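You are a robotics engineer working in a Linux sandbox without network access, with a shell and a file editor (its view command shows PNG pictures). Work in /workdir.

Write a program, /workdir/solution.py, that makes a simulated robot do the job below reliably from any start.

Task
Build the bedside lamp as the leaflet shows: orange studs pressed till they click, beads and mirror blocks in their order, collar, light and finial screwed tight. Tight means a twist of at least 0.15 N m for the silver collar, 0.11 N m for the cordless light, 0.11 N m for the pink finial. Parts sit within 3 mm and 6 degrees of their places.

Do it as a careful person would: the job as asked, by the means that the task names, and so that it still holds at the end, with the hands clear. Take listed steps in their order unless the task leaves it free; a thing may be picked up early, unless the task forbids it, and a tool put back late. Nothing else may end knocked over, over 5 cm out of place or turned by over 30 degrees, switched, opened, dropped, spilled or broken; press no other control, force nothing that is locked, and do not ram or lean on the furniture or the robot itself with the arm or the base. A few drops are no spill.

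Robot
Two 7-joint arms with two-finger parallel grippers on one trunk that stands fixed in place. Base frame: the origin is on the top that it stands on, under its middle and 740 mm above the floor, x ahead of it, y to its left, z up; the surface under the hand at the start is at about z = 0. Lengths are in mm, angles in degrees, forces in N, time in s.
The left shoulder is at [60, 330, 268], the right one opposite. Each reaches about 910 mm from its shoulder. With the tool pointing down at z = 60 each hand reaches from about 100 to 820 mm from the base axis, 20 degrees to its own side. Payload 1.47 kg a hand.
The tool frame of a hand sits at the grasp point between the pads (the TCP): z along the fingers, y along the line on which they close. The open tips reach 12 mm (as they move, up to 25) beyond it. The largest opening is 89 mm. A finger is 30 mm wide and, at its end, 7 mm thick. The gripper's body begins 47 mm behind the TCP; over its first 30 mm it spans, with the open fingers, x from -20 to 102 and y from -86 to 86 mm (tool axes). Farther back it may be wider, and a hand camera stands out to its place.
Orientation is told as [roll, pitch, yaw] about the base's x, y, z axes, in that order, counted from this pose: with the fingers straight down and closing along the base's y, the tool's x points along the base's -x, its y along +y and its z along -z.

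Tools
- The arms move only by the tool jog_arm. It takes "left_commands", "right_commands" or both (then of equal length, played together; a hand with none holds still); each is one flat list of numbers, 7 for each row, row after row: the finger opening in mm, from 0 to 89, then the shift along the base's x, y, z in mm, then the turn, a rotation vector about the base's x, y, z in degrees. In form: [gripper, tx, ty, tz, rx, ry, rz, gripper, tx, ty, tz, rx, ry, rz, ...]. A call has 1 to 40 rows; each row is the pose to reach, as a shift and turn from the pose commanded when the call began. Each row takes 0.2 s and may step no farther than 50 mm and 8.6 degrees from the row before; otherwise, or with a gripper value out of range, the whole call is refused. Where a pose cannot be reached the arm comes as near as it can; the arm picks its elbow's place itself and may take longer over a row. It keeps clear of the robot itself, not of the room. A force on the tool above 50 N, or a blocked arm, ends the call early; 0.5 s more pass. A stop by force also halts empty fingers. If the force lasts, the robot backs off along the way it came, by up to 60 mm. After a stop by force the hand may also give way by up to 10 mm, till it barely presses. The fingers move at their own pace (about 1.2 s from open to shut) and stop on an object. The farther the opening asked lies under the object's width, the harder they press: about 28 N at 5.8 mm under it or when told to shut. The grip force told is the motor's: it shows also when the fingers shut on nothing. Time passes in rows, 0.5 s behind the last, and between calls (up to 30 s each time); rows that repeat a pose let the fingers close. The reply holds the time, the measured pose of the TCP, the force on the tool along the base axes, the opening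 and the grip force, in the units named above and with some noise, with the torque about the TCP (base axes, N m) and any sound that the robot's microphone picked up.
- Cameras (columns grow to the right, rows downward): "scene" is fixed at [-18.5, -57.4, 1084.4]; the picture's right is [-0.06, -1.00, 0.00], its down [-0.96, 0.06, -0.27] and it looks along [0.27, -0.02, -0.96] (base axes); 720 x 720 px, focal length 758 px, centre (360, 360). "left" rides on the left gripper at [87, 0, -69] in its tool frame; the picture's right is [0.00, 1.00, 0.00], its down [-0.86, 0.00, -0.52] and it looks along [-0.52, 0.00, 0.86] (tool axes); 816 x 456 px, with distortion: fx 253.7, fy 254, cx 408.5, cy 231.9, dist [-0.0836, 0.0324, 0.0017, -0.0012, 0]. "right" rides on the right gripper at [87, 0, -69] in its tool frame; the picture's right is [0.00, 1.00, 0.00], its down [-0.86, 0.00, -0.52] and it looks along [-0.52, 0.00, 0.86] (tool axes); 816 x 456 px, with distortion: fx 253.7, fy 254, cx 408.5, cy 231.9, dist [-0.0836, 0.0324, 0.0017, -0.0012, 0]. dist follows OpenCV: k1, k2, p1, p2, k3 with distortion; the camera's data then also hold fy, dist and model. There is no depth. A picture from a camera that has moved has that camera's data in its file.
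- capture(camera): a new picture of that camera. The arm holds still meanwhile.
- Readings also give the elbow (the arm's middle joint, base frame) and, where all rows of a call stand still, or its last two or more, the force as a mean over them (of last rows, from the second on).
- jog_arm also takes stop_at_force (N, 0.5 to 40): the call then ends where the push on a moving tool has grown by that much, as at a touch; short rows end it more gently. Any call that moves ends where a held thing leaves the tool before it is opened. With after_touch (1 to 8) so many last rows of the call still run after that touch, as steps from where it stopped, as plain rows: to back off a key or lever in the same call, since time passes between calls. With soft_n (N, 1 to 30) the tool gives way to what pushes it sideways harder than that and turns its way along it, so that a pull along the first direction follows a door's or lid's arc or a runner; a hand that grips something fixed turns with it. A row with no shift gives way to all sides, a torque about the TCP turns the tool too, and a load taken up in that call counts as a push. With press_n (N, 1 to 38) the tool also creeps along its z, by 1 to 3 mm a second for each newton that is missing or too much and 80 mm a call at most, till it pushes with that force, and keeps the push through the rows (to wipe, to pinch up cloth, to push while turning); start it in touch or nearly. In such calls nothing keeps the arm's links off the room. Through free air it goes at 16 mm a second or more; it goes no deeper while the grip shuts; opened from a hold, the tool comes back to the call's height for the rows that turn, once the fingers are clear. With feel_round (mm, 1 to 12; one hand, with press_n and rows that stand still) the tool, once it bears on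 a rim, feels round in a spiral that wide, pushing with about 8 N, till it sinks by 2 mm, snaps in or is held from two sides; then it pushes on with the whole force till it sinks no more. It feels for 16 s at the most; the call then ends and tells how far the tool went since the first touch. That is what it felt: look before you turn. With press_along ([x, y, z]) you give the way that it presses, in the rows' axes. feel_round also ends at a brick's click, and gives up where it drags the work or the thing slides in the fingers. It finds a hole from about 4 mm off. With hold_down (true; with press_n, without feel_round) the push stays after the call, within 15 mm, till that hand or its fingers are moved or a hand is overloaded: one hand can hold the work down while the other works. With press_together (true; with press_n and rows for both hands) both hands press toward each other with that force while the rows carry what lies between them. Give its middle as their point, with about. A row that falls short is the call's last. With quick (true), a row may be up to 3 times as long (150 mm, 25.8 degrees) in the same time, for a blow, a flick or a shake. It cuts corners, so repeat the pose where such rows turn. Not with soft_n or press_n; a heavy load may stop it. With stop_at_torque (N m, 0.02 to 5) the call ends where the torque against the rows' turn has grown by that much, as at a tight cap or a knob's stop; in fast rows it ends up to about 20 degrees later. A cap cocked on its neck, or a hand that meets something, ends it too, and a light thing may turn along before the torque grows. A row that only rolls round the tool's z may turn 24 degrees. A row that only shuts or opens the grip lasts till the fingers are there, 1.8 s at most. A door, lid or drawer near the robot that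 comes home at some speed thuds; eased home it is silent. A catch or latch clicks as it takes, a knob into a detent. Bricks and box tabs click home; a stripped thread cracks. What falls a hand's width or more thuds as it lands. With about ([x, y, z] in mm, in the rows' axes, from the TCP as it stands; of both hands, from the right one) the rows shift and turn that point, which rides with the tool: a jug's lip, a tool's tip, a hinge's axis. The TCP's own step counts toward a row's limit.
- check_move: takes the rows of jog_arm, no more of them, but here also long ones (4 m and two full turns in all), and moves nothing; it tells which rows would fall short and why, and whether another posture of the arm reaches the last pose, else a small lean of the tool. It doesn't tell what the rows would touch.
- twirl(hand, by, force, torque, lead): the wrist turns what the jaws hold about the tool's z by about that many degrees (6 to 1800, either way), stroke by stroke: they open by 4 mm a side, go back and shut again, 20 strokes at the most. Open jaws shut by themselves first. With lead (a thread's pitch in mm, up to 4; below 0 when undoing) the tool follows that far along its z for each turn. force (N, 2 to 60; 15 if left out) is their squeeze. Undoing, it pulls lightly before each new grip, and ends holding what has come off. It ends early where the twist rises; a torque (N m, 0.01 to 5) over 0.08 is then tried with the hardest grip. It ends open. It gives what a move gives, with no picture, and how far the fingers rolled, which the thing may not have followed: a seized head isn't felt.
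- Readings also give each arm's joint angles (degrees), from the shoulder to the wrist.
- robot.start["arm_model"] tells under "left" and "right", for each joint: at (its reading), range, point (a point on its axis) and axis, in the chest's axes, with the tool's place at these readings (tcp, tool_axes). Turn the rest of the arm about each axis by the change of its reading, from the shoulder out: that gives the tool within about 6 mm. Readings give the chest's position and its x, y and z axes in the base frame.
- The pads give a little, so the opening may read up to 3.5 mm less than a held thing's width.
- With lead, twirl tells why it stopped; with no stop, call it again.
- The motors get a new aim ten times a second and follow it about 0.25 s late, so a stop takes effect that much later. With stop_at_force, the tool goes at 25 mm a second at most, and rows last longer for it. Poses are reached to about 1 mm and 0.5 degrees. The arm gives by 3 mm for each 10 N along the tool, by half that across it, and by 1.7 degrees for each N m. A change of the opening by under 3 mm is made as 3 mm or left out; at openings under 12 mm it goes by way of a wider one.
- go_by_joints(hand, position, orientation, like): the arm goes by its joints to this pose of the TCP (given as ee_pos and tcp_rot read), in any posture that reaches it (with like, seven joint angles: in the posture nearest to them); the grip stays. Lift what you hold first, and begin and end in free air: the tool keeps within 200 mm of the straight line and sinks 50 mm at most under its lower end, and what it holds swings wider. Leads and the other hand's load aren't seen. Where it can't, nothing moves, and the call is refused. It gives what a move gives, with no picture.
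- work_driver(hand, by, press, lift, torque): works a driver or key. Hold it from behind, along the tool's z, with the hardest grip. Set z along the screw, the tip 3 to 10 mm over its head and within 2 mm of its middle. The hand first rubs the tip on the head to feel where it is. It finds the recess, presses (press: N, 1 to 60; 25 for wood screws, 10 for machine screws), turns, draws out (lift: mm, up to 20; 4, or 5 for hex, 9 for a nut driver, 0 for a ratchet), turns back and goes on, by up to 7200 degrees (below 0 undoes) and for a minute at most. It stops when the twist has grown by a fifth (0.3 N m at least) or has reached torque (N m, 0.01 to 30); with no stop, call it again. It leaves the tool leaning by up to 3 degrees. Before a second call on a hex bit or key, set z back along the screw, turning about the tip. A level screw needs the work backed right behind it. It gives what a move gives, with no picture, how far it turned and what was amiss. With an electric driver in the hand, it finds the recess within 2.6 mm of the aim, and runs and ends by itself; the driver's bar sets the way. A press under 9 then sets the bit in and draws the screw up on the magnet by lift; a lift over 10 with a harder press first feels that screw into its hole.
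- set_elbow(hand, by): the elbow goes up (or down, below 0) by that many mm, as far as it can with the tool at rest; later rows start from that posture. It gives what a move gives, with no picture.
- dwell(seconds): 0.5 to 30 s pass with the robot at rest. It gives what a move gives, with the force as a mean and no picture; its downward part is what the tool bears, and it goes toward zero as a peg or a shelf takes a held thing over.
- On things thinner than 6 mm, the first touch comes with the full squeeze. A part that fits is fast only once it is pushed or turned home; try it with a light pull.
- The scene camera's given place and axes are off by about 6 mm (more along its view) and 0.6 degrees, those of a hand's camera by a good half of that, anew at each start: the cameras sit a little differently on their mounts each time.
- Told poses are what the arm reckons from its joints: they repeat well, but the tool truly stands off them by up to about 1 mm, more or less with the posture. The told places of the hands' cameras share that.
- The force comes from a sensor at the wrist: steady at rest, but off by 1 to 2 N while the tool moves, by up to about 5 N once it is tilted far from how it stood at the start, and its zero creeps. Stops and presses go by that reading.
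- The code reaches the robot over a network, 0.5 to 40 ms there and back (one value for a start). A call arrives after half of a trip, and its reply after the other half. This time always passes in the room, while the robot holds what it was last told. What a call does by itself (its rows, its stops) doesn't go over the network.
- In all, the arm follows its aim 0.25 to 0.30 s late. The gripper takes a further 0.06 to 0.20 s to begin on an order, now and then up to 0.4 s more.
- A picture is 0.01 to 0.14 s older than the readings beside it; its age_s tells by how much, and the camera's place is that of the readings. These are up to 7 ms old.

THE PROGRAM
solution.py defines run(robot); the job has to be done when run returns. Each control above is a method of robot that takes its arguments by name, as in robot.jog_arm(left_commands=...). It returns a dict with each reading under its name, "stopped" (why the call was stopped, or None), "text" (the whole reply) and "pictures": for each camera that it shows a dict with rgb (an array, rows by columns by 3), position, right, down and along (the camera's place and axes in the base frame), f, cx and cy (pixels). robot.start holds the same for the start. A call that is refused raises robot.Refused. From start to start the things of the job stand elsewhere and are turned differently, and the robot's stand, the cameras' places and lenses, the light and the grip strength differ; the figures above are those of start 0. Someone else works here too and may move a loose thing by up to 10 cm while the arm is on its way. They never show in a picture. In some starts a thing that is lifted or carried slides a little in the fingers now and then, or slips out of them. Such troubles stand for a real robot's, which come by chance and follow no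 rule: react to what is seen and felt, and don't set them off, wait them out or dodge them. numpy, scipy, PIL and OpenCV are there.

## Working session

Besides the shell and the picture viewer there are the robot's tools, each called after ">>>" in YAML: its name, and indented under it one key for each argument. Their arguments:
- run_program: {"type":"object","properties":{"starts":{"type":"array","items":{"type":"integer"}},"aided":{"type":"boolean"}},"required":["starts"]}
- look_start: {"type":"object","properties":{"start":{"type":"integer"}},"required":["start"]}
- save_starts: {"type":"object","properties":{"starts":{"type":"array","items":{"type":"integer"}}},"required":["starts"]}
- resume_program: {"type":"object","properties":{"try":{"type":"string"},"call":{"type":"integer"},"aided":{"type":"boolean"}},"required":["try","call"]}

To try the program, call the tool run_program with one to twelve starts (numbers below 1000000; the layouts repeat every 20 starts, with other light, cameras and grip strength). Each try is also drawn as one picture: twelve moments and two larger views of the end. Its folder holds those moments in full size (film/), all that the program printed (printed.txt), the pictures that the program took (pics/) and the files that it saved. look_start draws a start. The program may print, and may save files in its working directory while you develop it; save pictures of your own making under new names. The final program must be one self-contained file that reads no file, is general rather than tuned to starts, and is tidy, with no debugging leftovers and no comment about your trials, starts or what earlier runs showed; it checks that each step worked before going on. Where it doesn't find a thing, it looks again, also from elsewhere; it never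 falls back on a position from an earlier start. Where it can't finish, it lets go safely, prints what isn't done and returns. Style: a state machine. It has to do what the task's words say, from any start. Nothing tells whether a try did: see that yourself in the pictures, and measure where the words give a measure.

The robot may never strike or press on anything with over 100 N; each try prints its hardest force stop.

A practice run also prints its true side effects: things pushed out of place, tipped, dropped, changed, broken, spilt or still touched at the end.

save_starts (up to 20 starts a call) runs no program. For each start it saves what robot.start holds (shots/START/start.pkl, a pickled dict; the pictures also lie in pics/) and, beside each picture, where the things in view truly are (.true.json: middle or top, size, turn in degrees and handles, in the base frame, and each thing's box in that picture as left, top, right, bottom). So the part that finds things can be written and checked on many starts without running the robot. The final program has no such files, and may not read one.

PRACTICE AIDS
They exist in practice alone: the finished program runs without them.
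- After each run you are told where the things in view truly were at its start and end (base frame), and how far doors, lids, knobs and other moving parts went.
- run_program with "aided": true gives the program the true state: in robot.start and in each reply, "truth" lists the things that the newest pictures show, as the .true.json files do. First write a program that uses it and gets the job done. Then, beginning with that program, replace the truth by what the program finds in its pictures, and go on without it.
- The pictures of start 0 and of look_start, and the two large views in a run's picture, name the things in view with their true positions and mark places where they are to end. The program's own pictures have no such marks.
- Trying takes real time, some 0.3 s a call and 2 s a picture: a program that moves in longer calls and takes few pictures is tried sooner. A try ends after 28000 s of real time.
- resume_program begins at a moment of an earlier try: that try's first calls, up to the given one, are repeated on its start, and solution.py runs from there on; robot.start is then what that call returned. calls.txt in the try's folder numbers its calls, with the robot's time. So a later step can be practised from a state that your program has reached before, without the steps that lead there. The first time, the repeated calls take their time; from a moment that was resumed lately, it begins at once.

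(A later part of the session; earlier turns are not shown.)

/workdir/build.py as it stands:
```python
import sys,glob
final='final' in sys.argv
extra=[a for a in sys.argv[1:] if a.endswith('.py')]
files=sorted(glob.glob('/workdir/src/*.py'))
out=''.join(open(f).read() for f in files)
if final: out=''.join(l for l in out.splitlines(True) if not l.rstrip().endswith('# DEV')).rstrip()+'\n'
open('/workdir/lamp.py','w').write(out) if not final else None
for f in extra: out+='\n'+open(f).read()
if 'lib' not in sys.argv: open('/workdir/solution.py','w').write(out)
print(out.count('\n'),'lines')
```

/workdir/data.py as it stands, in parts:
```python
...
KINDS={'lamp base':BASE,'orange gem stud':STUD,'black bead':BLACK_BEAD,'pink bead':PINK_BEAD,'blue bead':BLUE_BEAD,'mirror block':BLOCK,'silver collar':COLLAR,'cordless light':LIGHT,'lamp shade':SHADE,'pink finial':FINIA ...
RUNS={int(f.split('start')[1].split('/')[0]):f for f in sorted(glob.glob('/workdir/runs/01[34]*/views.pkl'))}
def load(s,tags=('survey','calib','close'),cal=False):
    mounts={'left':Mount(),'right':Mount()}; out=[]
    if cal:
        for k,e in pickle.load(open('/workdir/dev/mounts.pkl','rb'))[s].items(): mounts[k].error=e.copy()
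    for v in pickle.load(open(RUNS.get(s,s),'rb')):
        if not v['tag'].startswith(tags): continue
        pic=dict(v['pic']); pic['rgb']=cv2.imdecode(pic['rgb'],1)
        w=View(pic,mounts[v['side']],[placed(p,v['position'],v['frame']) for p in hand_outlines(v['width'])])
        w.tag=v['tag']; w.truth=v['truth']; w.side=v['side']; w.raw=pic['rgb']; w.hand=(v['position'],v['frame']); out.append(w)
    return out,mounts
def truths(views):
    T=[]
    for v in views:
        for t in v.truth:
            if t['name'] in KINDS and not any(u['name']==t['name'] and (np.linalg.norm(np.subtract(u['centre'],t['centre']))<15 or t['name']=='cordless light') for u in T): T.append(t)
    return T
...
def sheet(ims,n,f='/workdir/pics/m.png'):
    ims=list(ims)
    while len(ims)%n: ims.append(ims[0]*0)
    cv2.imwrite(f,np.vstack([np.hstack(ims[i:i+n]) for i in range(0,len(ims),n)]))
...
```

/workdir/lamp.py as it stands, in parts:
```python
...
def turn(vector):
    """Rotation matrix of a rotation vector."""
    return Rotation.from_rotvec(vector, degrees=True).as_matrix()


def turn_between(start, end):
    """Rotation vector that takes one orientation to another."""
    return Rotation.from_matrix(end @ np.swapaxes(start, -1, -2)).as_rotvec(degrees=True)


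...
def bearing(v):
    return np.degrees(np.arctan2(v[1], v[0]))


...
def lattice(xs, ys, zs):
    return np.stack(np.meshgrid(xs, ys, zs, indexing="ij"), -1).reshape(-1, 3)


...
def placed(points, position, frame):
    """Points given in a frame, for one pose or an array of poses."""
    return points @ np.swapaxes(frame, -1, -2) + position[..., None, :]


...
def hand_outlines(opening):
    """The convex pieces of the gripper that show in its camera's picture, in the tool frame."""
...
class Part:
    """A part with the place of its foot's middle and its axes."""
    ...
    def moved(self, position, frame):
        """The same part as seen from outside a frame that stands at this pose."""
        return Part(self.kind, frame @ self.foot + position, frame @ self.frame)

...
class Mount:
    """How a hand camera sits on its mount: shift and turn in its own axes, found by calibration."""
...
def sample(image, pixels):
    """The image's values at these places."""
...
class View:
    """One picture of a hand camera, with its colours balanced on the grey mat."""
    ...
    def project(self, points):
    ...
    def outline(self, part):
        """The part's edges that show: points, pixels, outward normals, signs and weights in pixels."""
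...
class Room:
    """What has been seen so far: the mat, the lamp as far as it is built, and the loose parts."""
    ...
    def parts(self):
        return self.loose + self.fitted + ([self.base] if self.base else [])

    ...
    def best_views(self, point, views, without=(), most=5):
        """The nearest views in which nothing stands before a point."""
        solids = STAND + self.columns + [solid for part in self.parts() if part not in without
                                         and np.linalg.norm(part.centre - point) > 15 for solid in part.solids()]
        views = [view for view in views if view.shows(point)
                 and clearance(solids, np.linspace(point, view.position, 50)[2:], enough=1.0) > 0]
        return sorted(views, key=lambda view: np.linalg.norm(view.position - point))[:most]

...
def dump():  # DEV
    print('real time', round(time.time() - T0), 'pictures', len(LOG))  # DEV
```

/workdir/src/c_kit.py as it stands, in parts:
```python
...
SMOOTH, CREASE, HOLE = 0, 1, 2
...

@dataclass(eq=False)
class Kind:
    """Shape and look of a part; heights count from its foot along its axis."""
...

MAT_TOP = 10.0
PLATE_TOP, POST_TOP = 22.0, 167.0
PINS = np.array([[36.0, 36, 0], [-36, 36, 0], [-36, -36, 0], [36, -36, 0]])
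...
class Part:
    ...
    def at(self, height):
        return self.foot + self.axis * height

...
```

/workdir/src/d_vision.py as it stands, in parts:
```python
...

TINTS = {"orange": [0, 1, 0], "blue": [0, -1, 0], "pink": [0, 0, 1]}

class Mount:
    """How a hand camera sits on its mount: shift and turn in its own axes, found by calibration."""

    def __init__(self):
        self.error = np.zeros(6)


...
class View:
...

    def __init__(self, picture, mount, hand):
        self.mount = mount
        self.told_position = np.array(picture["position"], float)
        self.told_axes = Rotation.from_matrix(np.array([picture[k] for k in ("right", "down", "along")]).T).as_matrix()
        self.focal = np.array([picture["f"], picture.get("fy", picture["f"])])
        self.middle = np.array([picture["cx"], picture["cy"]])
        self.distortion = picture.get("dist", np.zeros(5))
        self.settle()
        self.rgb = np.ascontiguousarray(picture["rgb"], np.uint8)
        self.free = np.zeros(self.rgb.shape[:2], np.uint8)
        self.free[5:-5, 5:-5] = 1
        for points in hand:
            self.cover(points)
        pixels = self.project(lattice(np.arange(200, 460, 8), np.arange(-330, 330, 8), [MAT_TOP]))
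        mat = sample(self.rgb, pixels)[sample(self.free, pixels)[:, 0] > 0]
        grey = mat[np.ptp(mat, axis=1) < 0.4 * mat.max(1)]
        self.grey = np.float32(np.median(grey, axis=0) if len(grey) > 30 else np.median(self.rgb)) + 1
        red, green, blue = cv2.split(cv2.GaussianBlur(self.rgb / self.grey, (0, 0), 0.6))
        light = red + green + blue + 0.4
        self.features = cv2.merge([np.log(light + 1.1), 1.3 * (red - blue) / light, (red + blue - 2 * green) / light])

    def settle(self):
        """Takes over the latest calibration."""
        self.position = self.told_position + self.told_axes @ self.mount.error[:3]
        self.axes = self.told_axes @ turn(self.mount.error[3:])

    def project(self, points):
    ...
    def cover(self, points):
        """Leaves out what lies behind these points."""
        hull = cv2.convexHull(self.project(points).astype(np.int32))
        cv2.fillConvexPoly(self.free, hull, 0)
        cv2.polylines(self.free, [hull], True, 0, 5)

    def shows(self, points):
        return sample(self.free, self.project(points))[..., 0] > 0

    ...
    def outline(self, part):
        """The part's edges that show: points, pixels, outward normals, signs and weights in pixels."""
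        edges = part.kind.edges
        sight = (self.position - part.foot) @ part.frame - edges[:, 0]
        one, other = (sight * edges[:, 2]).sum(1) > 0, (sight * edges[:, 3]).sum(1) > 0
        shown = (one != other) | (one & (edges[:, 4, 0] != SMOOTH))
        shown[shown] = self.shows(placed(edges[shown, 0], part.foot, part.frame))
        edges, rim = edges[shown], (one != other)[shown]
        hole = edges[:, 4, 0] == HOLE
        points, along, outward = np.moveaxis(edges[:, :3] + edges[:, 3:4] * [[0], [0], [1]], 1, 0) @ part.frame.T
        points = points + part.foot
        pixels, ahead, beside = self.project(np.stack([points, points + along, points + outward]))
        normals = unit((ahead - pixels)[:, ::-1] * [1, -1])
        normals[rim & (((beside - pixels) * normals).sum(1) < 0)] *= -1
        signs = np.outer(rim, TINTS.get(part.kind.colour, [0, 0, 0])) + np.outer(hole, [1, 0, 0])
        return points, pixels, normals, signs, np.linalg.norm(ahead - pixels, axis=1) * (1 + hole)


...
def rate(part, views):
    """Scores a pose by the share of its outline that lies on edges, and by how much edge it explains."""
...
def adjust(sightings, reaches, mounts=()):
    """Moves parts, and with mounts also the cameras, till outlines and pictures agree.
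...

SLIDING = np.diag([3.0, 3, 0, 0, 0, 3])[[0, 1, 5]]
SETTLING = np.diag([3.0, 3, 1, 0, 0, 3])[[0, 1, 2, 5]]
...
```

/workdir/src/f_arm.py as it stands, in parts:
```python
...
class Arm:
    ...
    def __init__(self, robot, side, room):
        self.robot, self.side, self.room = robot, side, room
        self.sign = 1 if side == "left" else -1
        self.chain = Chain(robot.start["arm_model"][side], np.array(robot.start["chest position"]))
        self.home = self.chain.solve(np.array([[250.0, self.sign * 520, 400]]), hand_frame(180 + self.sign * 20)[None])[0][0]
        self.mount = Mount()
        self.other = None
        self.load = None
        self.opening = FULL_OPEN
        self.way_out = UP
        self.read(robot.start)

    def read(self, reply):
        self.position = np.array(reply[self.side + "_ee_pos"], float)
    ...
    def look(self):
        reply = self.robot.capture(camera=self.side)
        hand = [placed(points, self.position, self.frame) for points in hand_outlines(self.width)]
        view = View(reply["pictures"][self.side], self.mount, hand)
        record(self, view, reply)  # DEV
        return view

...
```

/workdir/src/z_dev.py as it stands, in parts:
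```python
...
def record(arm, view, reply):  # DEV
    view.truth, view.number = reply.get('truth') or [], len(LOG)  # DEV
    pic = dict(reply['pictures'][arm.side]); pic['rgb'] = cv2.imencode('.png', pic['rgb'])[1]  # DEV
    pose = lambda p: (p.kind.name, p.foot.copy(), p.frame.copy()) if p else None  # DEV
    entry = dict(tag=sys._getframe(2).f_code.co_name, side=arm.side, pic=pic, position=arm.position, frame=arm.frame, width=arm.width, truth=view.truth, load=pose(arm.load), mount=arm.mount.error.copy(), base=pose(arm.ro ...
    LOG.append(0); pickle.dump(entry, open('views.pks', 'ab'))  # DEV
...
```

```bash
cd /workdir
cat >> data.py <<'EOF'
BYNAME={k.name:k for k in KINDS.values()}
def entries(run):
    f=open('/workdir/runs/%s/views.pks'%run,'rb'); out=[]
    while True:
        try: out.append(pickle.load(f))
        except EOFError: return out
def view_of(e,mount=None):
    if mount is None: mount=Mount(); mount.error=e['mount'].copy()
    pic=dict(e['pic']); pic['rgb']=cv2.imdecode(pic['rgb'],1)
    w=View(pic,mount,[placed(p,e['position'],e['frame']) for p in hand_outlines(e['width'])])
    w.raw=pic['rgb']; w.truth=e['truth']; w.e=e; return w
def posed(t): return Part(BYNAME[t[0]],t[1].copy(),t[2].copy())
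EOF
cat > /tmp/v.py <<'EOF'
import sys; sys.path.insert(0,'/workdir')
from data import *
E=entries('015_start7'); ims=[]
for i in (22,56,90,100,107,117):
    v=view_of(E[i]); e=E[i]; im=v.raw[...,::-1].copy()
    im=cv2.resize(im,None,fx=2,fy=2,interpolation=cv2.INTER_CUBIC)
    for p in (posed(e['load']).moved(e['position'],e['frame']),):
        for px in v.outline(p)[1]: cv2.circle(im,tuple(np.round(px*2+.5).astype(int)),1,(0,255,0),-1)
    for p in hand_outlines(e['width']):
        for px in v.project(placed(p,e['position'],e['frame'])): cv2.circle(im,tuple(np.round(px*2+.5).astype(int)),2,(0,0,255),-1)
    ims.append(im[200:800,560:1080])
sheet(ims,3)
EOF
python /tmp/v.py
```

```text
(no output)
```

View /workdir/pics/m.png

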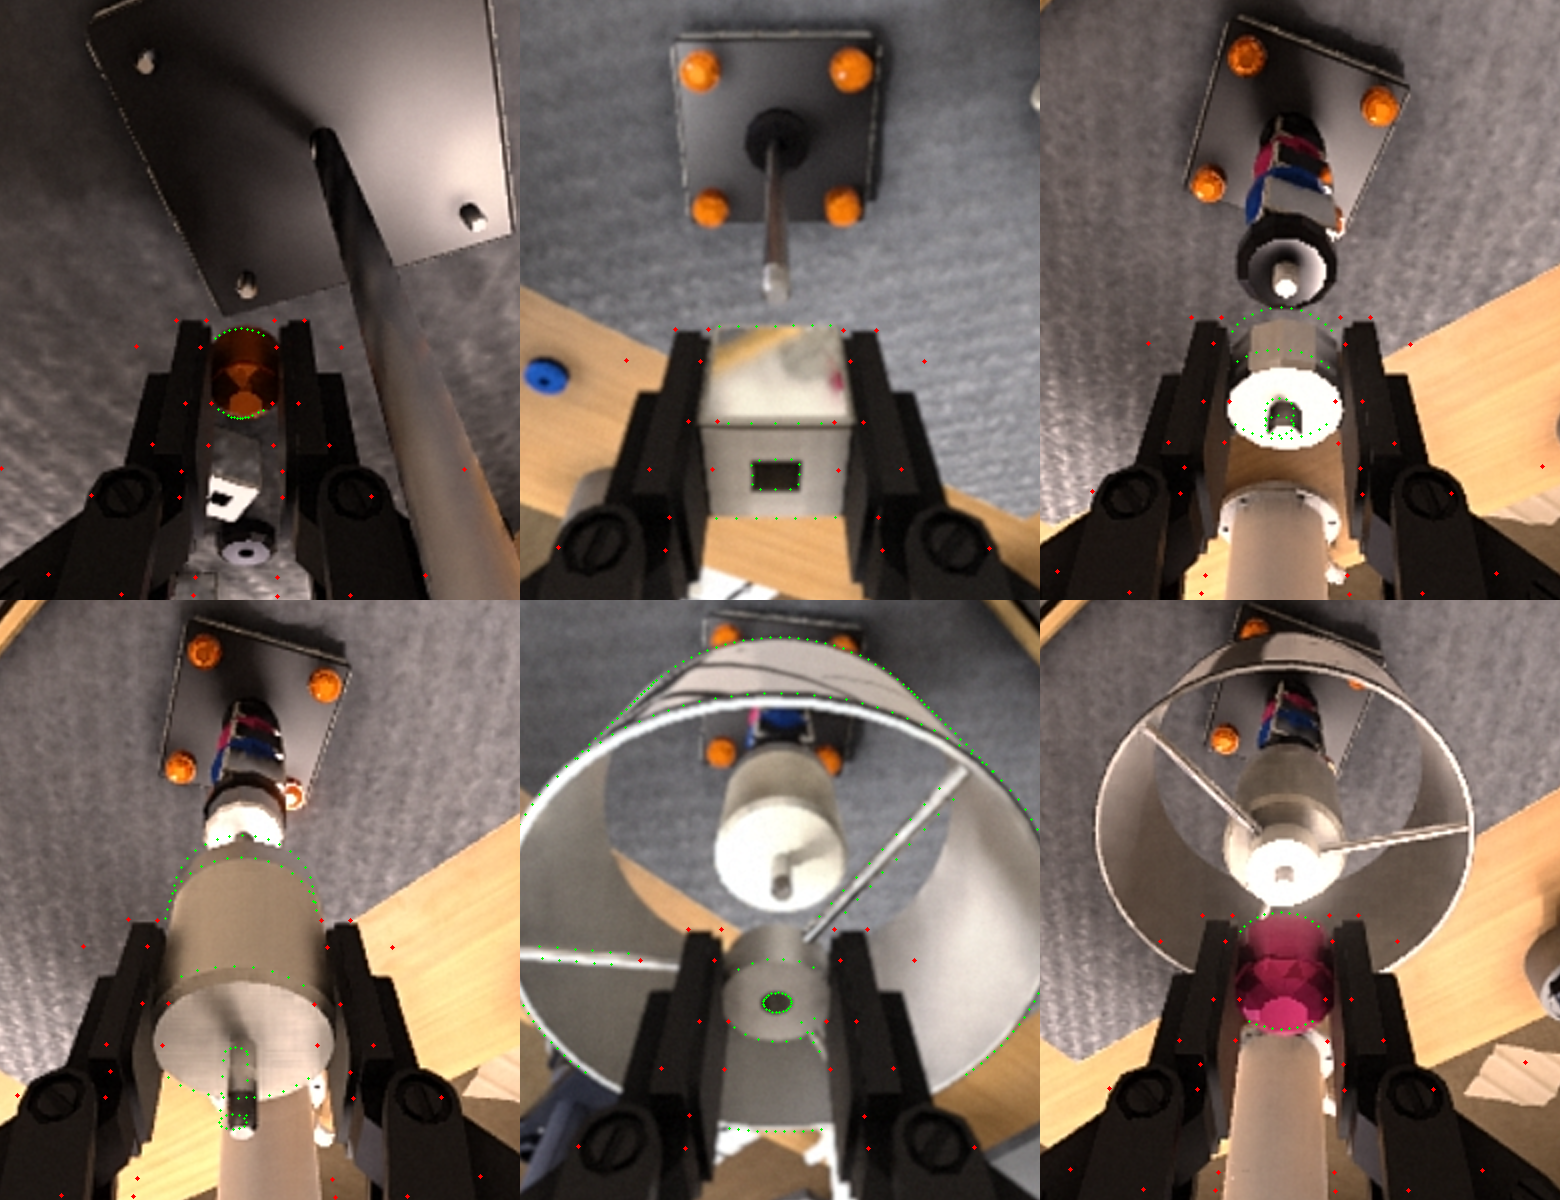

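```bash
cd /workdir && cat > /tmp/v.py <<'EOF'
import sys; sys.path.insert(0,'/workdir')
from data import *
# rectify onto the plane x=14 of the tool, averaged over all calibrated cameras
acc=[];ims=[]
ys=np.arange(-75,75,0.125); zs=np.arange(20,-35,-0.125)
G=lattice([14],ys,zs).reshape(len(ys),len(zs),3).transpose(1,0,2)
for s in RUNS:
    views,m=load(s,('survey','calib'),True)
    for side in m:
        vs=[v for v in views if v.side==side]
        im=np.mean([sample(v.rgb,v.project(placed(G.reshape(-1,3),*v.hand))).reshape(G.shape)/v.grey for v in vs],0)
        acc.append(im)
mean=np.mean(acc,0)
for im in (mean,acc[0]):
    o=np.clip(np.sqrt(im[...,::-1])*200,0,255).astype(np.uint8).copy()
    for y in range(-70,71,10): cv2.line(o,(int((y+75)*8),0),(int((y+75)*8),12),(0,0,255)); cv2.putText(o,str(y),(int((y+75)*8)-10,26),0,.4,(0,0,255))
    for z in range(-30,20,10): cv2.line(o,(590,int((20-z)*8)),(610,int((20-z)*8)),(0,0,255)); cv2.putText(o,str(z),(612,int((20-z)*8)),0,.4,(0,0,255))
    ims.append(o)
sheet(ims,1); pickle.dump(np.float32([a.mean(-1) for a in acc]),open('/tmp/fing.pkl','wb'))
EOF
python /tmp/v.py
```

```text
(no output)
```

View /workdir/pics/m.png

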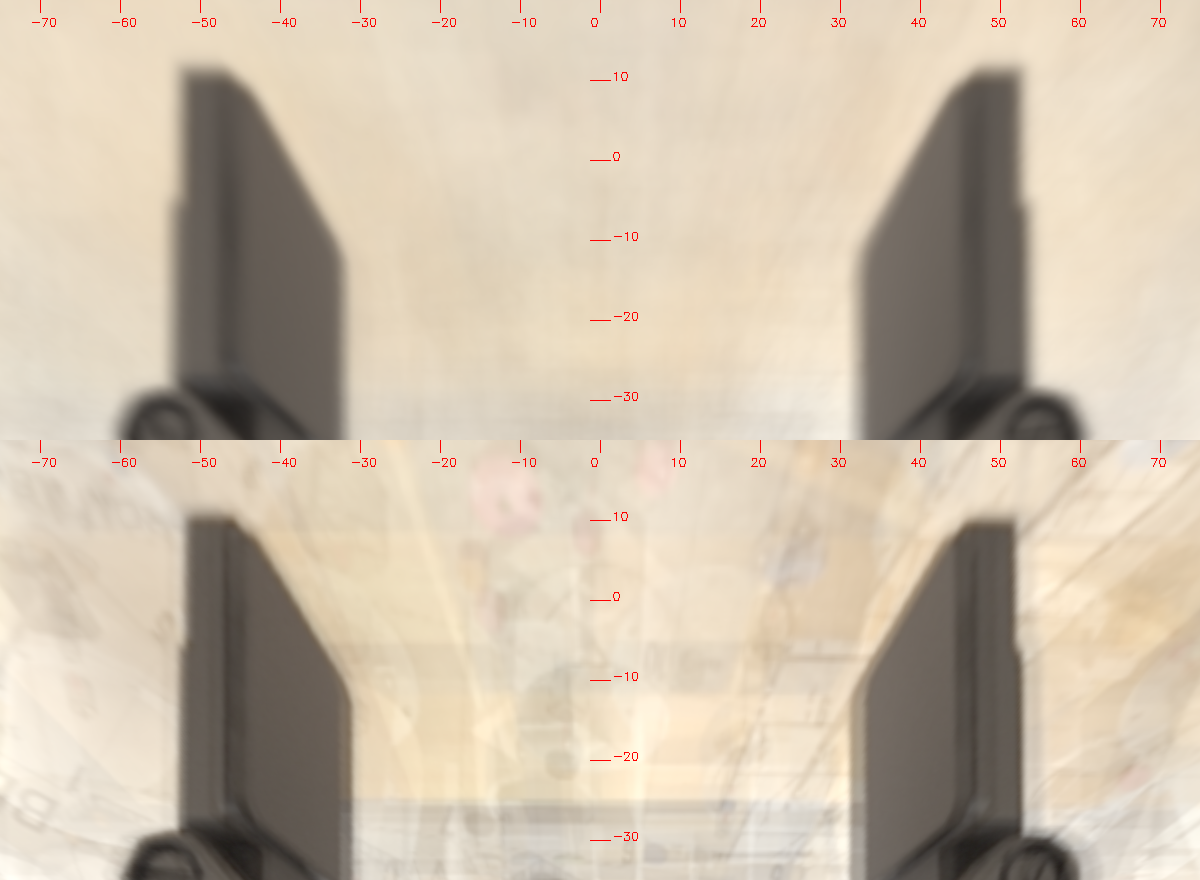

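```bash
cd /workdir && export OMP_NUM_THREADS=1 OPENBLAS_NUM_THREADS=1; cat > /tmp/f1.py <<'EOF'
import pickle,numpy as np
from scipy.ndimage import gaussian_filter1d as g
A=pickle.load(open('/tmp/fing.pkl','rb')); A=np.log(3*A+1.5)
ys=np.arange(-75,75,0.125); zs=np.arange(20,-35,-0.125)
np.set_printoptions(precision=2,suppress=True,linewidth=200)
def edge(prof,xs,lo,hi):
    d=np.abs(g(prof,3,order=1)); m=(xs>lo)&(xs<hi); w=np.maximum(d[m]-0.5*d[m].max(),0); return (w*xs[m]).sum()/w.sum()
R=[]
for a in A:
    r=[]
    for s in (1,-1):
        row=lambda z0,z1:a[(zs>z0)&(zs<z1)].mean(0)
        r.append([edge(row(-2,8),s*ys,49.5,56),edge(row(-24,-9),s*ys,50,57),edge(a[:,(s*ys>48)&(s*ys<51)].mean(1),zs,7,16),edge(row(-28,-16),s*ys,28,36),edge(row(-6.3,-5.7),s*ys,30,40),edge(row(3.7,4.3),s*ys,36,44.5)])
    R.append(r)
R=np.array(R); print(R.mean((0,1)),R.mean(1).std(0),'asym',(R[:,0]-R[:,1]).mean(0)/2,((R[:,0]-R[:,1])/2).std(0))
EOF
python /tmp/f1.py
```

```text
[52.49 53.48 11.36 31.96 35.33 40.9 ] [0.43 0.51 0.89 0.44 0.41 0.22] asym [0.03 0.1  0.01 0.12 0.1  0.04] [0.5  0.47 0.16 0.73 0.6  0.51]
```

```bash
cd /workdir && export OMP_NUM_THREADS=1 OPENBLAS_NUM_THREADS=1; python - <<'EOF'
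def sub(f,a,b,n=1):
    s=open(f).read(); assert a in s,(f,a); open(f,'w').write(s.replace(a,b,n))
sub('src/c_kit.py','''@dataclass(eq=False)
class Kind:''','''def finger_edges():
    """The outline of the fully open fingers as their camera sees it, in the tool frame."""
    x, y, z = np.eye(3)
    lines = (((14, 52.5, -2), (14, 52.5, 9), x, y), ((14, 53.5, -22), (14, 53.5, -10), x, y),
             ((14, 47.5, 11.35), (14, 51.5, 11.35), x, z), ((-10, 44.4, 10.2), (9, 44.4, 10.2), -y, z),
             ((-14.4, 44.4, -12), (-14.4, 44.4, 6), -y, -x))
    one = np.array([[point, np.subtract(b, a) / 4, face, other, [CREASE] * 3]
                    for a, b, face, other in lines for point in np.linspace(a, b, 4)])
    return np.vstack([one, np.concatenate([one[:, :4] * [1, -1, 1], one[:, 4:]], 1)])


@dataclass(eq=False)
class Kind:''')
sub('src/c_kit.py','''MAT_TOP = 10.0
''','''FINGERS = Kind("fingers", "black", ((0, 0, 0),), finger_edges())
MAT_TOP = 10.0
''')
f='src/d_vision.py'
sub(f,'"pink": [0, 0, 1]}','"pink": [0, 0, 1], "black": [-1, 0, 0]}')
sub(f,'''        shown[shown] = self.shows(placed(edges[shown, 0], part.foot, part.frame))
''','''        shown[shown] = self.shows(placed(edges[shown, 0], part.foot, part.frame)) | (part.kind is FINGERS)
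''')
sub(f,'''    def __init__(self, picture, mount, hand):
        self.mount = mount
''','''    def __init__(self, picture, mount, fingers, opening):
        self.mount, self.fingers = mount, fingers
''')
sub(f,'''        for points in hand:
            self.cover(points)
''','''        for points in hand_outlines(opening):
            self.cover(placed(points, fingers.foot, fingers.frame))
''')
sub(f,"SLIDING = ","FIXED = np.zeros((0, 6))\nSLIDING = ")
sub('src/f_arm.py','''        hand = [placed(points, self.position, self.frame) for points in hand_outlines(self.width)]
        view = View(reply["pictures"][self.side], self.mount, hand)
''','''        view = View(reply["pictures"][self.side], self.mount, Part(FINGERS, self.position, self.frame), self.width)
''')
sub('data.py',"[placed(p,v['position'],v['frame']) for p in hand_outlines(v['width'])])","Part(FINGERS,v['position'],v['frame']),v['width'])")
sub('data.py',"[placed(p,e['position'],e['frame']) for p in hand_outlines(e['width'])])","Part(FINGERS,e['position'],e['frame']),e['width'])")
EOF
python build.py lib; cat > dev/cal1.py <<'EOF'
import sys; sys.path.insert(0,'/workdir')
from data import *
np.set_printoptions(precision=1,suppress=True,linewidth=200)
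for run in sys.argv[1:]:
    E=entries(run); mounts={'left':Mount(),'right':Mount()}; ms=list(mounts.values())
    views=[view_of(e,mounts[e['side']]) for e in E[:18]]
    print(run,'widths',sorted({v.e['width'] for v in views}))
    room=Room(); room.loose=[posed(p) for p in E[18]['loose']]; room.base=posed(E[18]['base'])
    fingers=[(v.fingers,[v],FIXED) for v in views]
    adjust(fingers,(24,16,10,6,3),ms); print('  fingers only',*[m.error for m in ms],np.round([rate(f,v).score for f,v,_ in fingers],1))
    S=[(p,room.best_views(p.centre,views,[p],30),SLIDING) for p in room.parts() if p.tilt<1]
    f0=[v.focal.copy() for v in views]
    for sc in (0.99,0.995,1.005,1.01,1):
        for v,f in zip(views,f0): v.focal=f*sc
        adjust(S+fingers,(8,6,4,3,2,2),ms)
        print('  ',sc,[int(sum(rate(p,[v for v in vs if v.mount is m]).evidence for p,vs,_ in S)) for m in ms],*[m.error.round(2) for m in ms])
    print('   old',[e['mount'] for e in (E[18:]) if e['side']=='left'][0],[e['mount'] for e in (E[18:]) if e['side']=='right'][0])
    pickle.dump({k:m.error for k,m in mounts.items()},open('runs/%s/mounts.pkl'%run,'wb'))
    out={}
    for e in E:
        if not e['load']: continue
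        v=view_of(e,mounts[e['side']]); part=posed(e['load']).moved(e['position'],e['frame']); c=part.centre
        t=min([t for t in e['truth'] if KINDS.get(t['name']) is part.kind],key=lambda t:np.linalg.norm(t['centre']-c))
        true=(t['centre']-part.at(part.kind.height/2))@e['frame']
        ways=np.zeros((2,6)); ways[:,:3]=e['frame'].T[:2]*2
        adjust([(part,[v],ways)],(6,4,3,2,2)); rate(part,[v])
        out.setdefault(e['side'],[]).append('%s %.1f,%.1f|%.1f,%.1f'%(part.kind.name.split()[-1][:3],*((part.centre-c)@e['frame'])[:2],true[0],true[2]))
    for k in out: print('  ',k,' ; '.join(out[k]))
EOF
python dev/cal1.py 015_start7 015_start0 > /tmp/a.txt & python dev/cal1.py 015_start11 > /tmp/b.txt; wait; cat /tmp/a.txt /tmp/b.txt
```

```text
1443 lines
015_start7 widths [88.7]
  fingers only [ 0.5  0.5 -4.1  0.5  0.9 -0.3] [ 0.2 -2.4 12.1 -1.1  0.  -0. ] [0.8 0.6 0.7 0.6 0.9 0.2 0.1 0.3 0.8 0.8 0.8 0.6 0.6 0.7 0.4 0.5 0.5 0.5]
   0.99 [5565, 2878] [ 2.6 -1.2 -1.6 -0.4  0.  -0.1] [ 0.2 -1.4 12.9 -0.4  0.1  0. ]
   0.995 [6086, 3224] [ 2.6 -0.9 -2.4 -0.3  0.  -0.1] [ 0.2 -1.2 12.2 -0.3  0.1  0. ]
   1.005 [6308, 3338] [ 2.6 -0.6 -4.2 -0.2  0.  -0.1] [ 0.3 -0.8 10.8 -0.1  0.  -0. ]
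   1.01 [5998, 3117] [ 2.6 -0.4 -5.1 -0.2  0.  -0. ] [ 0.4 -0.6 10.1 -0.1 -0.  -0. ]
   1 [6348, 3387] [ 2.6 -0.7 -3.3 -0.3  0.  -0.1] [ 0.3 -1.  11.5 -0.2  0.  -0. ]
   old [ 2.9  0.4 -2.7 -0.1 -0.  -0.1] [ 0.6 -0.6 11.9 -0.1  0.  -0. ]
   left stu 1.3,0.9|1.5,0.2 ; stu 1.4,1.0|0.7,0.2 ; stu 0.5,1.1|0.3,0.4 ; stu 0.4,1.2|0.7,0.0 ; stu -0.5,-0.3|0.3,-1.8 ; stu -0.4,-0.4|0.7,-1.7 ; bea 1.2,0.9|1.6,-0.6 ; bea 0.2,1.0|0.8,-0.9 ; blo 1.1,1.2|1.6,-0.2 ; blo 0.7,1.0|2.3,0.0 ; col -3.8,0.1|-1.4,-0.1 ; col -1.0,0.2|-0.5,0.2 ; lig 0.9,-1.0|0.7,0.2 ; lig 0.5,1.0|-0.1,-0.3 ; lig 0.4,0.8|0.4,0.3 ; fin 2.2,0.0|1.8,0.4 ; fin -0.1,0.4|1.3,-0.4
   right stu -0.4,-0.2|0.5,-0.1 ; stu -0.6,-0.5|0.3,0.6 ; blo -0.2,-0.2|0.6,0.3 ; bea 0.9,-0.1|0.5,0.3 ; bea 0.6,-0.5|0.7,0.1 ; bea -0.1,-0.8|-0.4,0.3 ; sha -0.1,-0.9|0.0,0.1 ; sha -0.2,-0.9|0.4,-0.4
015_start0 widths [88.8]
  fingers only [-0.1 -1.7  6.7 -1.   0.5 -0.1] [ 1.2  3.8 -1.9 -0.6  0.2  0.3] [0.8 0.9 0.7 0.6 0.9 0.  0.3 0.1 0.8 0.8 0.8 0.8 0.8 0.7 0.7 0.6 0.5 0.8]
   0.99 [4019, 4006] [ 0.6 -1.4  7.6 -0.7  0.2  0. ] [ 1.9  3.7 -0.5 -0.6  0.   0.5]
   0.995 [4263, 4216] [ 0.6 -1.2  6.9 -0.7  0.2  0. ] [ 2.   3.9 -1.3 -0.5 -0.   0.5]
   1.005 [4211, 4238] [ 0.5 -0.7  5.4 -0.5  0.3  0.1] [ 2.   4.4 -2.9 -0.4 -0.1  0.5]
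   1.01 [4098, 3995] [ 0.5 -0.3  4.4 -0.4  0.3  0.1] [ 2.1  4.6 -3.8 -0.3 -0.1  0.5]
   1 [4311, 4354] [ 0.5 -1.   6.2 -0.6  0.2  0.1] [ 2.   4.2 -2.1 -0.5 -0.   0.5]
   old [ 1.2  0.5  5.3 -0.4  0.1 -0. ] [ 2.5  4.  -2.7 -0.5 -0.1  0.5]
   right stu -2.0,-0.2|0.1,-1.7 ; stu -2.3,0.0|-0.1,-1.8 ; stu -0.4,0.2|-0.1,0.4 ; stu -0.4,0.0|0.3,0.2 ; blo -0.7,0.1|0.9,-0.6 ; blo -0.5,-0.2|2.2,-0.7
   left stu 0.8,0.6|1.5,-0.2 ; stu 0.9,0.7|2.0,-0.2 ; stu 2.4,1.1|-0.5,0.9 ; stu 2.6,1.4|-0.1,-0.2 ; bea 1.6,1.0|1.4,-0.1 ; bea 1.3,0.8|1.6,-0.6
015_start11 widths [88.9]
  fingers only [-1.4 -0.2  2.6 -0.1  0.3 -0.3] [ 0.8  1.4 -0.  -0.3  0.2  0. ] [0.9 0.9 0.8 0.8 0.9 0.3 0.1 0.  0.9 0.9 0.9 0.8 0.8 0.7 0.5 0.9 0.4 0.7]
   0.99 [4547, 3398] [-0.6 -1.4  4.7 -0.6  0.  -0.1] [ 1.4  0.7  1.6 -0.6  0.   0.3]
   0.995 [4714, 3865] [-0.6 -1.1  3.9 -0.5  0.  -0.1] [ 1.5  0.9  1.  -0.5 -0.   0.2]
   1.005 [4742, 4399] [-0.6 -0.6  2.4 -0.4  0.  -0.1] [ 1.5  1.2 -0.5 -0.4 -0.1  0.2]
   1.01 [4542, 4300] [-0.6 -0.4  1.6 -0.3  0.1 -0.1] [ 1.6  1.4 -1.2 -0.3 -0.1  0.2]
   1 [4788, 4277] [-0.6 -0.9  3.1 -0.5  0.  -0.1] [ 1.5  1.1  0.2 -0.4 -0.1  0.2]
   old [ 1.4 -1.1  3.2 -0.5 -0.2 -0.2] [ 2.4  0.6  1.1 -0.4 -0.2  0.2]
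   right stu -0.5,0.4|1.0,0.3 ; stu -0.3,0.3|0.4,-0.0 ; stu -0.5,0.5|1.0,-0.5 ; stu 0.0,-0.5|1.0,-0.1 ; stu -0.8,-0.2|0.6,0.4 ; stu -0.8,-0.4|-0.3,0.4 ; stu -0.8,-0.4|-0.6,0.2
   left stu -1.7,-0.1|-0.5,-0.1 ; stu -1.8,0.2|-1.4,0.5 ; stu -1.7,-0.2|-0.8,-0.8 ; stu -1.5,-0.2|-0.7,-0.3 ; stu -1.3,-0.2|-0.8,-0.2
```

```bash
cd /workdir && export OMP_NUM_THREADS=1 OPENBLAS_NUM_THREADS=1; cat > /tmp/f2.py <<'EOF'
import sys; sys.path.insert(0,'/workdir')
from data import *
np.set_printoptions(precision=2,suppress=True,linewidth=200)
for run in ('015_start7',):
    E=entries(run); ms=pickle.load(open('runs/%s/mounts.pkl'%run,'rb'))
    for i,e in enumerate(E[:32]):
        if e['width']<88: continue
        m=Mount(); m.error=ms[e['side']].copy(); v=view_of(e,m); f=v.fingers
        ways=np.zeros((2,6)); ways[:,:3]=e['frame'].T[1:]*2
        adjust([(f,[v],ways)],(6,4,3,2,2))
        loc=(v.told_position-e['position'])@e['frame']; rot=turn_between(np.array([[0,1,0],[-0.8558,0,-0.5172],[-0.5172,0,0.8558]]).T,e['frame'].T@v.told_axes)
        print(i,e['side'],((f.foot-e['position'])@e['frame'])[1:],'%.2f'%rate(f,[v]).score,'cam in tool',loc,rot,int(bearing(-e['frame'][:,0])),e['pic'].get('age_s'))
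EOF
python /tmp/f2.py
```

```text
0 left [ 0.03 -0.88] 0.64 cam in tool [ 84.97   0.44 -69.28] [0.12 0.01 0.01] -180 0.045
1 left [ 0.31 -0.49] 0.62 cam in tool [ 84.95   0.69 -69.16] [ 0.15  0.04 -0.01] -179 0.048
2 left [0.28 0.02] 0.70 cam in tool [ 85.31   0.45 -68.63] [ 0.1   0.08 -0.07] 179 0.017
3 left [0.1  0.34] 0.74 cam in tool [ 85.59   0.42 -68.57] [ 0.05  0.02 -0.05] 179 0.045
4 left [-0.1  -0.09] 0.78 cam in tool [ 85.14   0.28 -68.8 ] [0.12 0.03 0.  ] -179 0.016
5 left [-0.14  1.54] 0.49 cam in tool [ 87.5    1.19 -68.9 ] [ 0.04 -0.08 -0.06] 90 0.04
6 left [-1.66  0.24] 0.71 cam in tool [ 85.98  -1.42 -68.95] [-0.06  0.13 -0.05] -89 0.041
7 left [-0.26  0.15] 0.25 cam in tool [ 87.86  -0.22 -68.55] [-0.11 -0.08 -0.  ] 20 0.031
8 left [-0.09 -0.61] 0.79 cam in tool [ 85.24   0.19 -69.15] [ 0.1   0.09 -0.01] 179 0.041
9 right [-0.08 -0.05] 0.79 cam in tool [ 86.37   0.13 -69.38] [0.1  0.03 0.03] 179 0.029
10 right [-0.07 -0.09] 0.71 cam in tool [ 86.     0.12 -69.39] [0.09 0.05 0.04] 180 0.049
11 right [-0.27  0.11] 0.72 cam in tool [ 86.26  -0.08 -69.36] [ 0.13  0.   -0.04] 180 0.028
12 right [0.31 0.47] 0.76 cam in tool [ 86.26   0.49 -69.08] [ 0.12  0.04 -0.02] 179 0.036
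13 right [-0.29  0.25] 0.78 cam in tool [ 86.26  -0.04 -69.05] [ 0.17  0.   -0.01] 180 0.031
14 right [-0.31  0.72] 0.59 cam in tool [ 86.72  -0.49 -69.21] [-0.05  0.14  0.01] -89 0.032
15 right [ 0.4  -0.14] 0.78 cam in tool [ 86.56   0.48 -69.25] [ 0.06 -0.11  0.  ] 90 0.023
16 right [0.16 0.08] 0.48 cam in tool [ 86.88  -0.25 -69.3 ] [-0.12  0.03 -0.02] -20 0.023
17 right [0.32 0.24] 0.62 cam in tool [ 85.94   0.47 -69.15] [ 0.15  0.06 -0.01] -179 0.03
18 right [-0.55  0.4 ] 0.77 cam in tool [ 86.25  -0.51 -69.15] [ 0.04  0.14 -0.01] -119 0.02
19 right [0.11 0.54] 0.61 cam in tool [ 86.42   0.21 -69.  ] [ 0.05 -0.   -0.04] 139 0.021
24 left [0.71 0.46] 0.50 cam in tool [ 86.66   1.58 -68.8 ] [ 0.11 -0.02  0.02] 120 0.046
25 left [-1.91  0.92] 0.56 cam in tool [ 86.31  -1.35 -68.65] [-0.05  0.08 -0.07] -80 0.047
30 right [-0.33  0.5 ] 0.75 cam in tool [ 86.45  -0.22 -69.1 ] [0.05 0.1  0.02] -139 0.048
31 right [0.06 0.44] 0.62 cam in tool [ 86.36   0.21 -69.  ] [ 0.06 -0.03 -0.06] 119 0.035
```

```bash
cd /workdir && export OMP_NUM_THREADS=1 OPENBLAS_NUM_THREADS=1; python - <<'EOF'
def sub(f,a,b,n=1):
    s=open(f).read(); assert a in s,(f,a); open(f,'w').write(s.replace(a,b,n))
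f='src/d_vision.py'
sub(f,'''    """How a hand camera sits on its mount: shift and turn in its own axes, found by calibration."""

    def __init__(self):
        self.error = np.zeros(6)
''','''    """How a camera sits on its hand: as told, and the error (shift and turn in its own axes) of that."""

    def __init__(self, picture, position, frame):
        axes = Rotation.from_matrix(np.array([picture[key] for key in ("right", "down", "along")]).T).as_matrix()
        self.place, self.axes = (picture["position"] - position) @ frame, frame.T @ axes
        self.error = np.zeros(6)
''')
sub(f,'''        self.told_position = np.array(picture["position"], float)
        self.told_axes = Rotation.from_matrix(np.array([picture[k] for k in ("right", "down", "along")]).T).as_matrix()
''','')
sub(f,'''        self.position = self.told_position + self.told_axes @ self.mount.error[:3]
        self.axes = self.told_axes @ turn(self.mount.error[3:])
''','''        mount, hand = self.mount, self.fingers
        self.position = hand.foot + hand.frame @ (mount.place + mount.axes @ mount.error[:3])
        self.axes = hand.frame @ mount.axes @ turn(mount.error[3:])
''')
sub('src/f_arm.py','''        self.mount = Mount()
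''','')
sub('src/f_arm.py','''        self.read(robot.start)
''','''        self.read(robot.start)
        self.mount = Mount(robot.start["pictures"][side], self.position, self.frame)
''')
sub('src/z_dev.py',"mount=arm.mount.error.copy()","mount=(arm.mount.place, arm.mount.axes, arm.mount.error.copy())")
sub('data.py',"    if mount is None: mount=Mount(); mount.error=e['mount'].copy()","    if mount is None: mount=mount_of(e); mount.place,mount.axes,mount.error=[a.copy() for a in e['mount']]")
sub('data.py',"def view_of(","def mount_of(e): return Mount(e['pic'],e['position'],e['frame'])\ndef view_of(")
sub('dev/cal1.py',"mounts={'left':Mount(),'right':Mount()}","mounts={'left':mount_of(E[0]),'right':mount_of(E[9])}")
sub('dev/cal1.py',"(0.99,0.995,1.005,1.01,1)","(1,)")
sub('dev/cal1.py',"{k:m.error for k,m in mounts.items()}","mounts")
sub('dev/cal1.py',"    out={}\n","    out={}\n    T=truths(views); print('   errs',np.array([min([p.at(p.kind.height/2)-t['centre'] for t in T],key=np.linalg.norm)[:2] for p,_,_ in S]).T)\n")
EOF
python build.py lib; python dev/cal1.py 015_start7 015_start0 > /tmp/a.txt & python dev/cal1.py 015_start11 > /tmp/b.txt; wait; cat /tmp/a.txt /tmp/b.txt | grep -v "old\|widths"
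```

```text
1444 lines
  fingers only [ 0.4 -0.  -3.8  0.5  1.  -0.3] [ 0.1 -2.3 12.2 -1.1  0.1 -0.1] [0.9 0.8 0.7 0.8 0.9 0.9 0.9 0.9 0.9 0.8 0.8 0.7 0.8 0.8 0.8 0.8 0.8 0.8]
   1 [6707, 3474] [ 2.6 -1.2 -3.2 -0.1  0.   0.1] [ 0.3 -0.9 11.4 -0.1  0.1  0. ]
   errs [[ 0.1  0.4 -0.  -0.2 -0.1  0.2 -0.4 -0.1  0.4  0.2 -0.  -0.2 -0.   0.3  0.1]
 [-0.4  0.5 -0.   0.5 -0.2  1.1 -0.5  0.6 -0.   0.3  0.5  0.4  0.5  0.9  0. ]]
   left stu 0.3,-0.1|1.5,0.2 ; stu 0.2,0.0|0.7,0.2 ; stu -0.3,-0.1|0.3,0.4 ; stu -0.1,-0.0|0.7,0.0 ; stu -2.5,-0.2|0.3,-1.8 ; stu -2.4,-0.3|0.7,-1.7 ; bea 1.2,0.2|1.6,-0.6 ; bea -0.0,0.0|0.8,-0.9 ; blo 0.8,0.1|1.6,-0.2 ; blo 0.4,0.1|2.3,0.0 ; col -3.6,0.5|-1.4,-0.1 ; col -1.7,-0.4|-0.5,0.2 ; lig -1.0,-0.4|0.7,0.2 ; lig 0.1,-0.1|-0.1,-0.3 ; lig 0.1,-0.1|0.4,0.3 ; fin 2.1,-0.1|1.8,0.4 ; fin 0.5,-0.2|1.3,-0.4
   right stu -0.5,0.3|0.5,-0.1 ; stu -0.7,0.1|0.3,0.6 ; blo -0.3,0.0|0.6,0.3 ; bea 0.2,0.1|0.5,0.3 ; bea -0.1,0.0|0.7,0.1 ; bea -0.2,0.1|-0.4,0.3 ; sha 0.0,-0.2|0.0,0.1 ; sha -0.0,-0.2|0.4,-0.4
  fingers only [-0.2 -2.   6.9 -0.9  0.5 -0.1] [ 1.   3.2 -1.8 -0.8  0.3  0.3] [0.9 0.9 0.8 0.8 0.9 0.9 0.9 0.9 0.9 0.9 0.9 0.8 0.8 0.9 0.9 0.9 0.8 0.9]
   1 [4743, 4496] [ 0.4 -1.3  6.5 -0.5  0.2  0.1] [ 1.9  4.  -2.2 -0.4 -0.   0.5]
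   errs [[ 0.1  0.   0.1  0.1  0.  -0.2 -0.  -0.4 -0.3 -0.  -0.6  1.   0. ]
 [-0.1 -0.3 -0.3 -0.5 -0.2  0.2 -0.4 -0.1 -0.2 -0.6 -0.5  0.9 -0.6]]
   right stu -1.9,-0.2|0.1,-1.7 ; stu -2.5,-0.2|-0.1,-1.8 ; stu -0.6,0.3|-0.1,0.4 ; stu -0.8,0.3|0.3,0.2 ; blo -0.9,0.5|0.9,-0.6 ; blo -0.4,-0.0|2.2,-0.7
   left stu 0.6,-0.0|1.5,-0.2 ; stu 0.6,0.0|2.0,-0.2 ; stu 0.5,-0.2|-0.5,0.9 ; stu 0.6,-0.1|-0.1,-0.2 ; bea 1.5,0.1|1.4,-0.1 ; bea 1.1,-0.1|1.6,-0.6
  fingers only [-1.4 -0.4  2.7 -0.2  0.2 -0.3] [ 0.8  1.3 -0.1 -0.4  0.2  0. ] [0.9 0.9 0.8 0.8 0.9 0.9 0.9 0.9 0.9 0.9 0.9 0.9 0.9 0.9 0.9 0.9 0.9 0.9]
   1 [5252, 4283] [-0.6 -0.9  3.  -0.5 -0.1 -0.2] [ 1.6  1.1  0.1 -0.5 -0.1  0.2]
   errs [[-0.7 -0.5 -0.2 -0.4 -0.9 -0.7 -0.1 -0.6 -0.3 -0.6 -0.5 -0.3 -0.1]
 [ 0.1  0.1  0.5 -0.1  0.1  0.7  0.   0.2  0.2  0.8  0.4  1.   0.2]]
   right stu -0.3,-0.0|1.0,0.3 ; stu -0.4,-0.1|0.4,-0.0 ; stu 0.0,0.2|1.0,-0.5 ; stu -0.4,-0.1|1.0,-0.1 ; stu -0.7,0.0|0.6,0.4 ; stu -0.5,-0.0|-0.3,0.4 ; stu -0.4,0.1|-0.6,0.2
   left stu -1.5,-0.1|-0.5,-0.1 ; stu -1.7,-0.1|-1.4,0.5 ; stu -2.8,0.1|-0.8,-0.8 ; stu -1.1,-0.1|-0.7,-0.3 ; stu -1.3,-0.1|-0.8,-0.2
```

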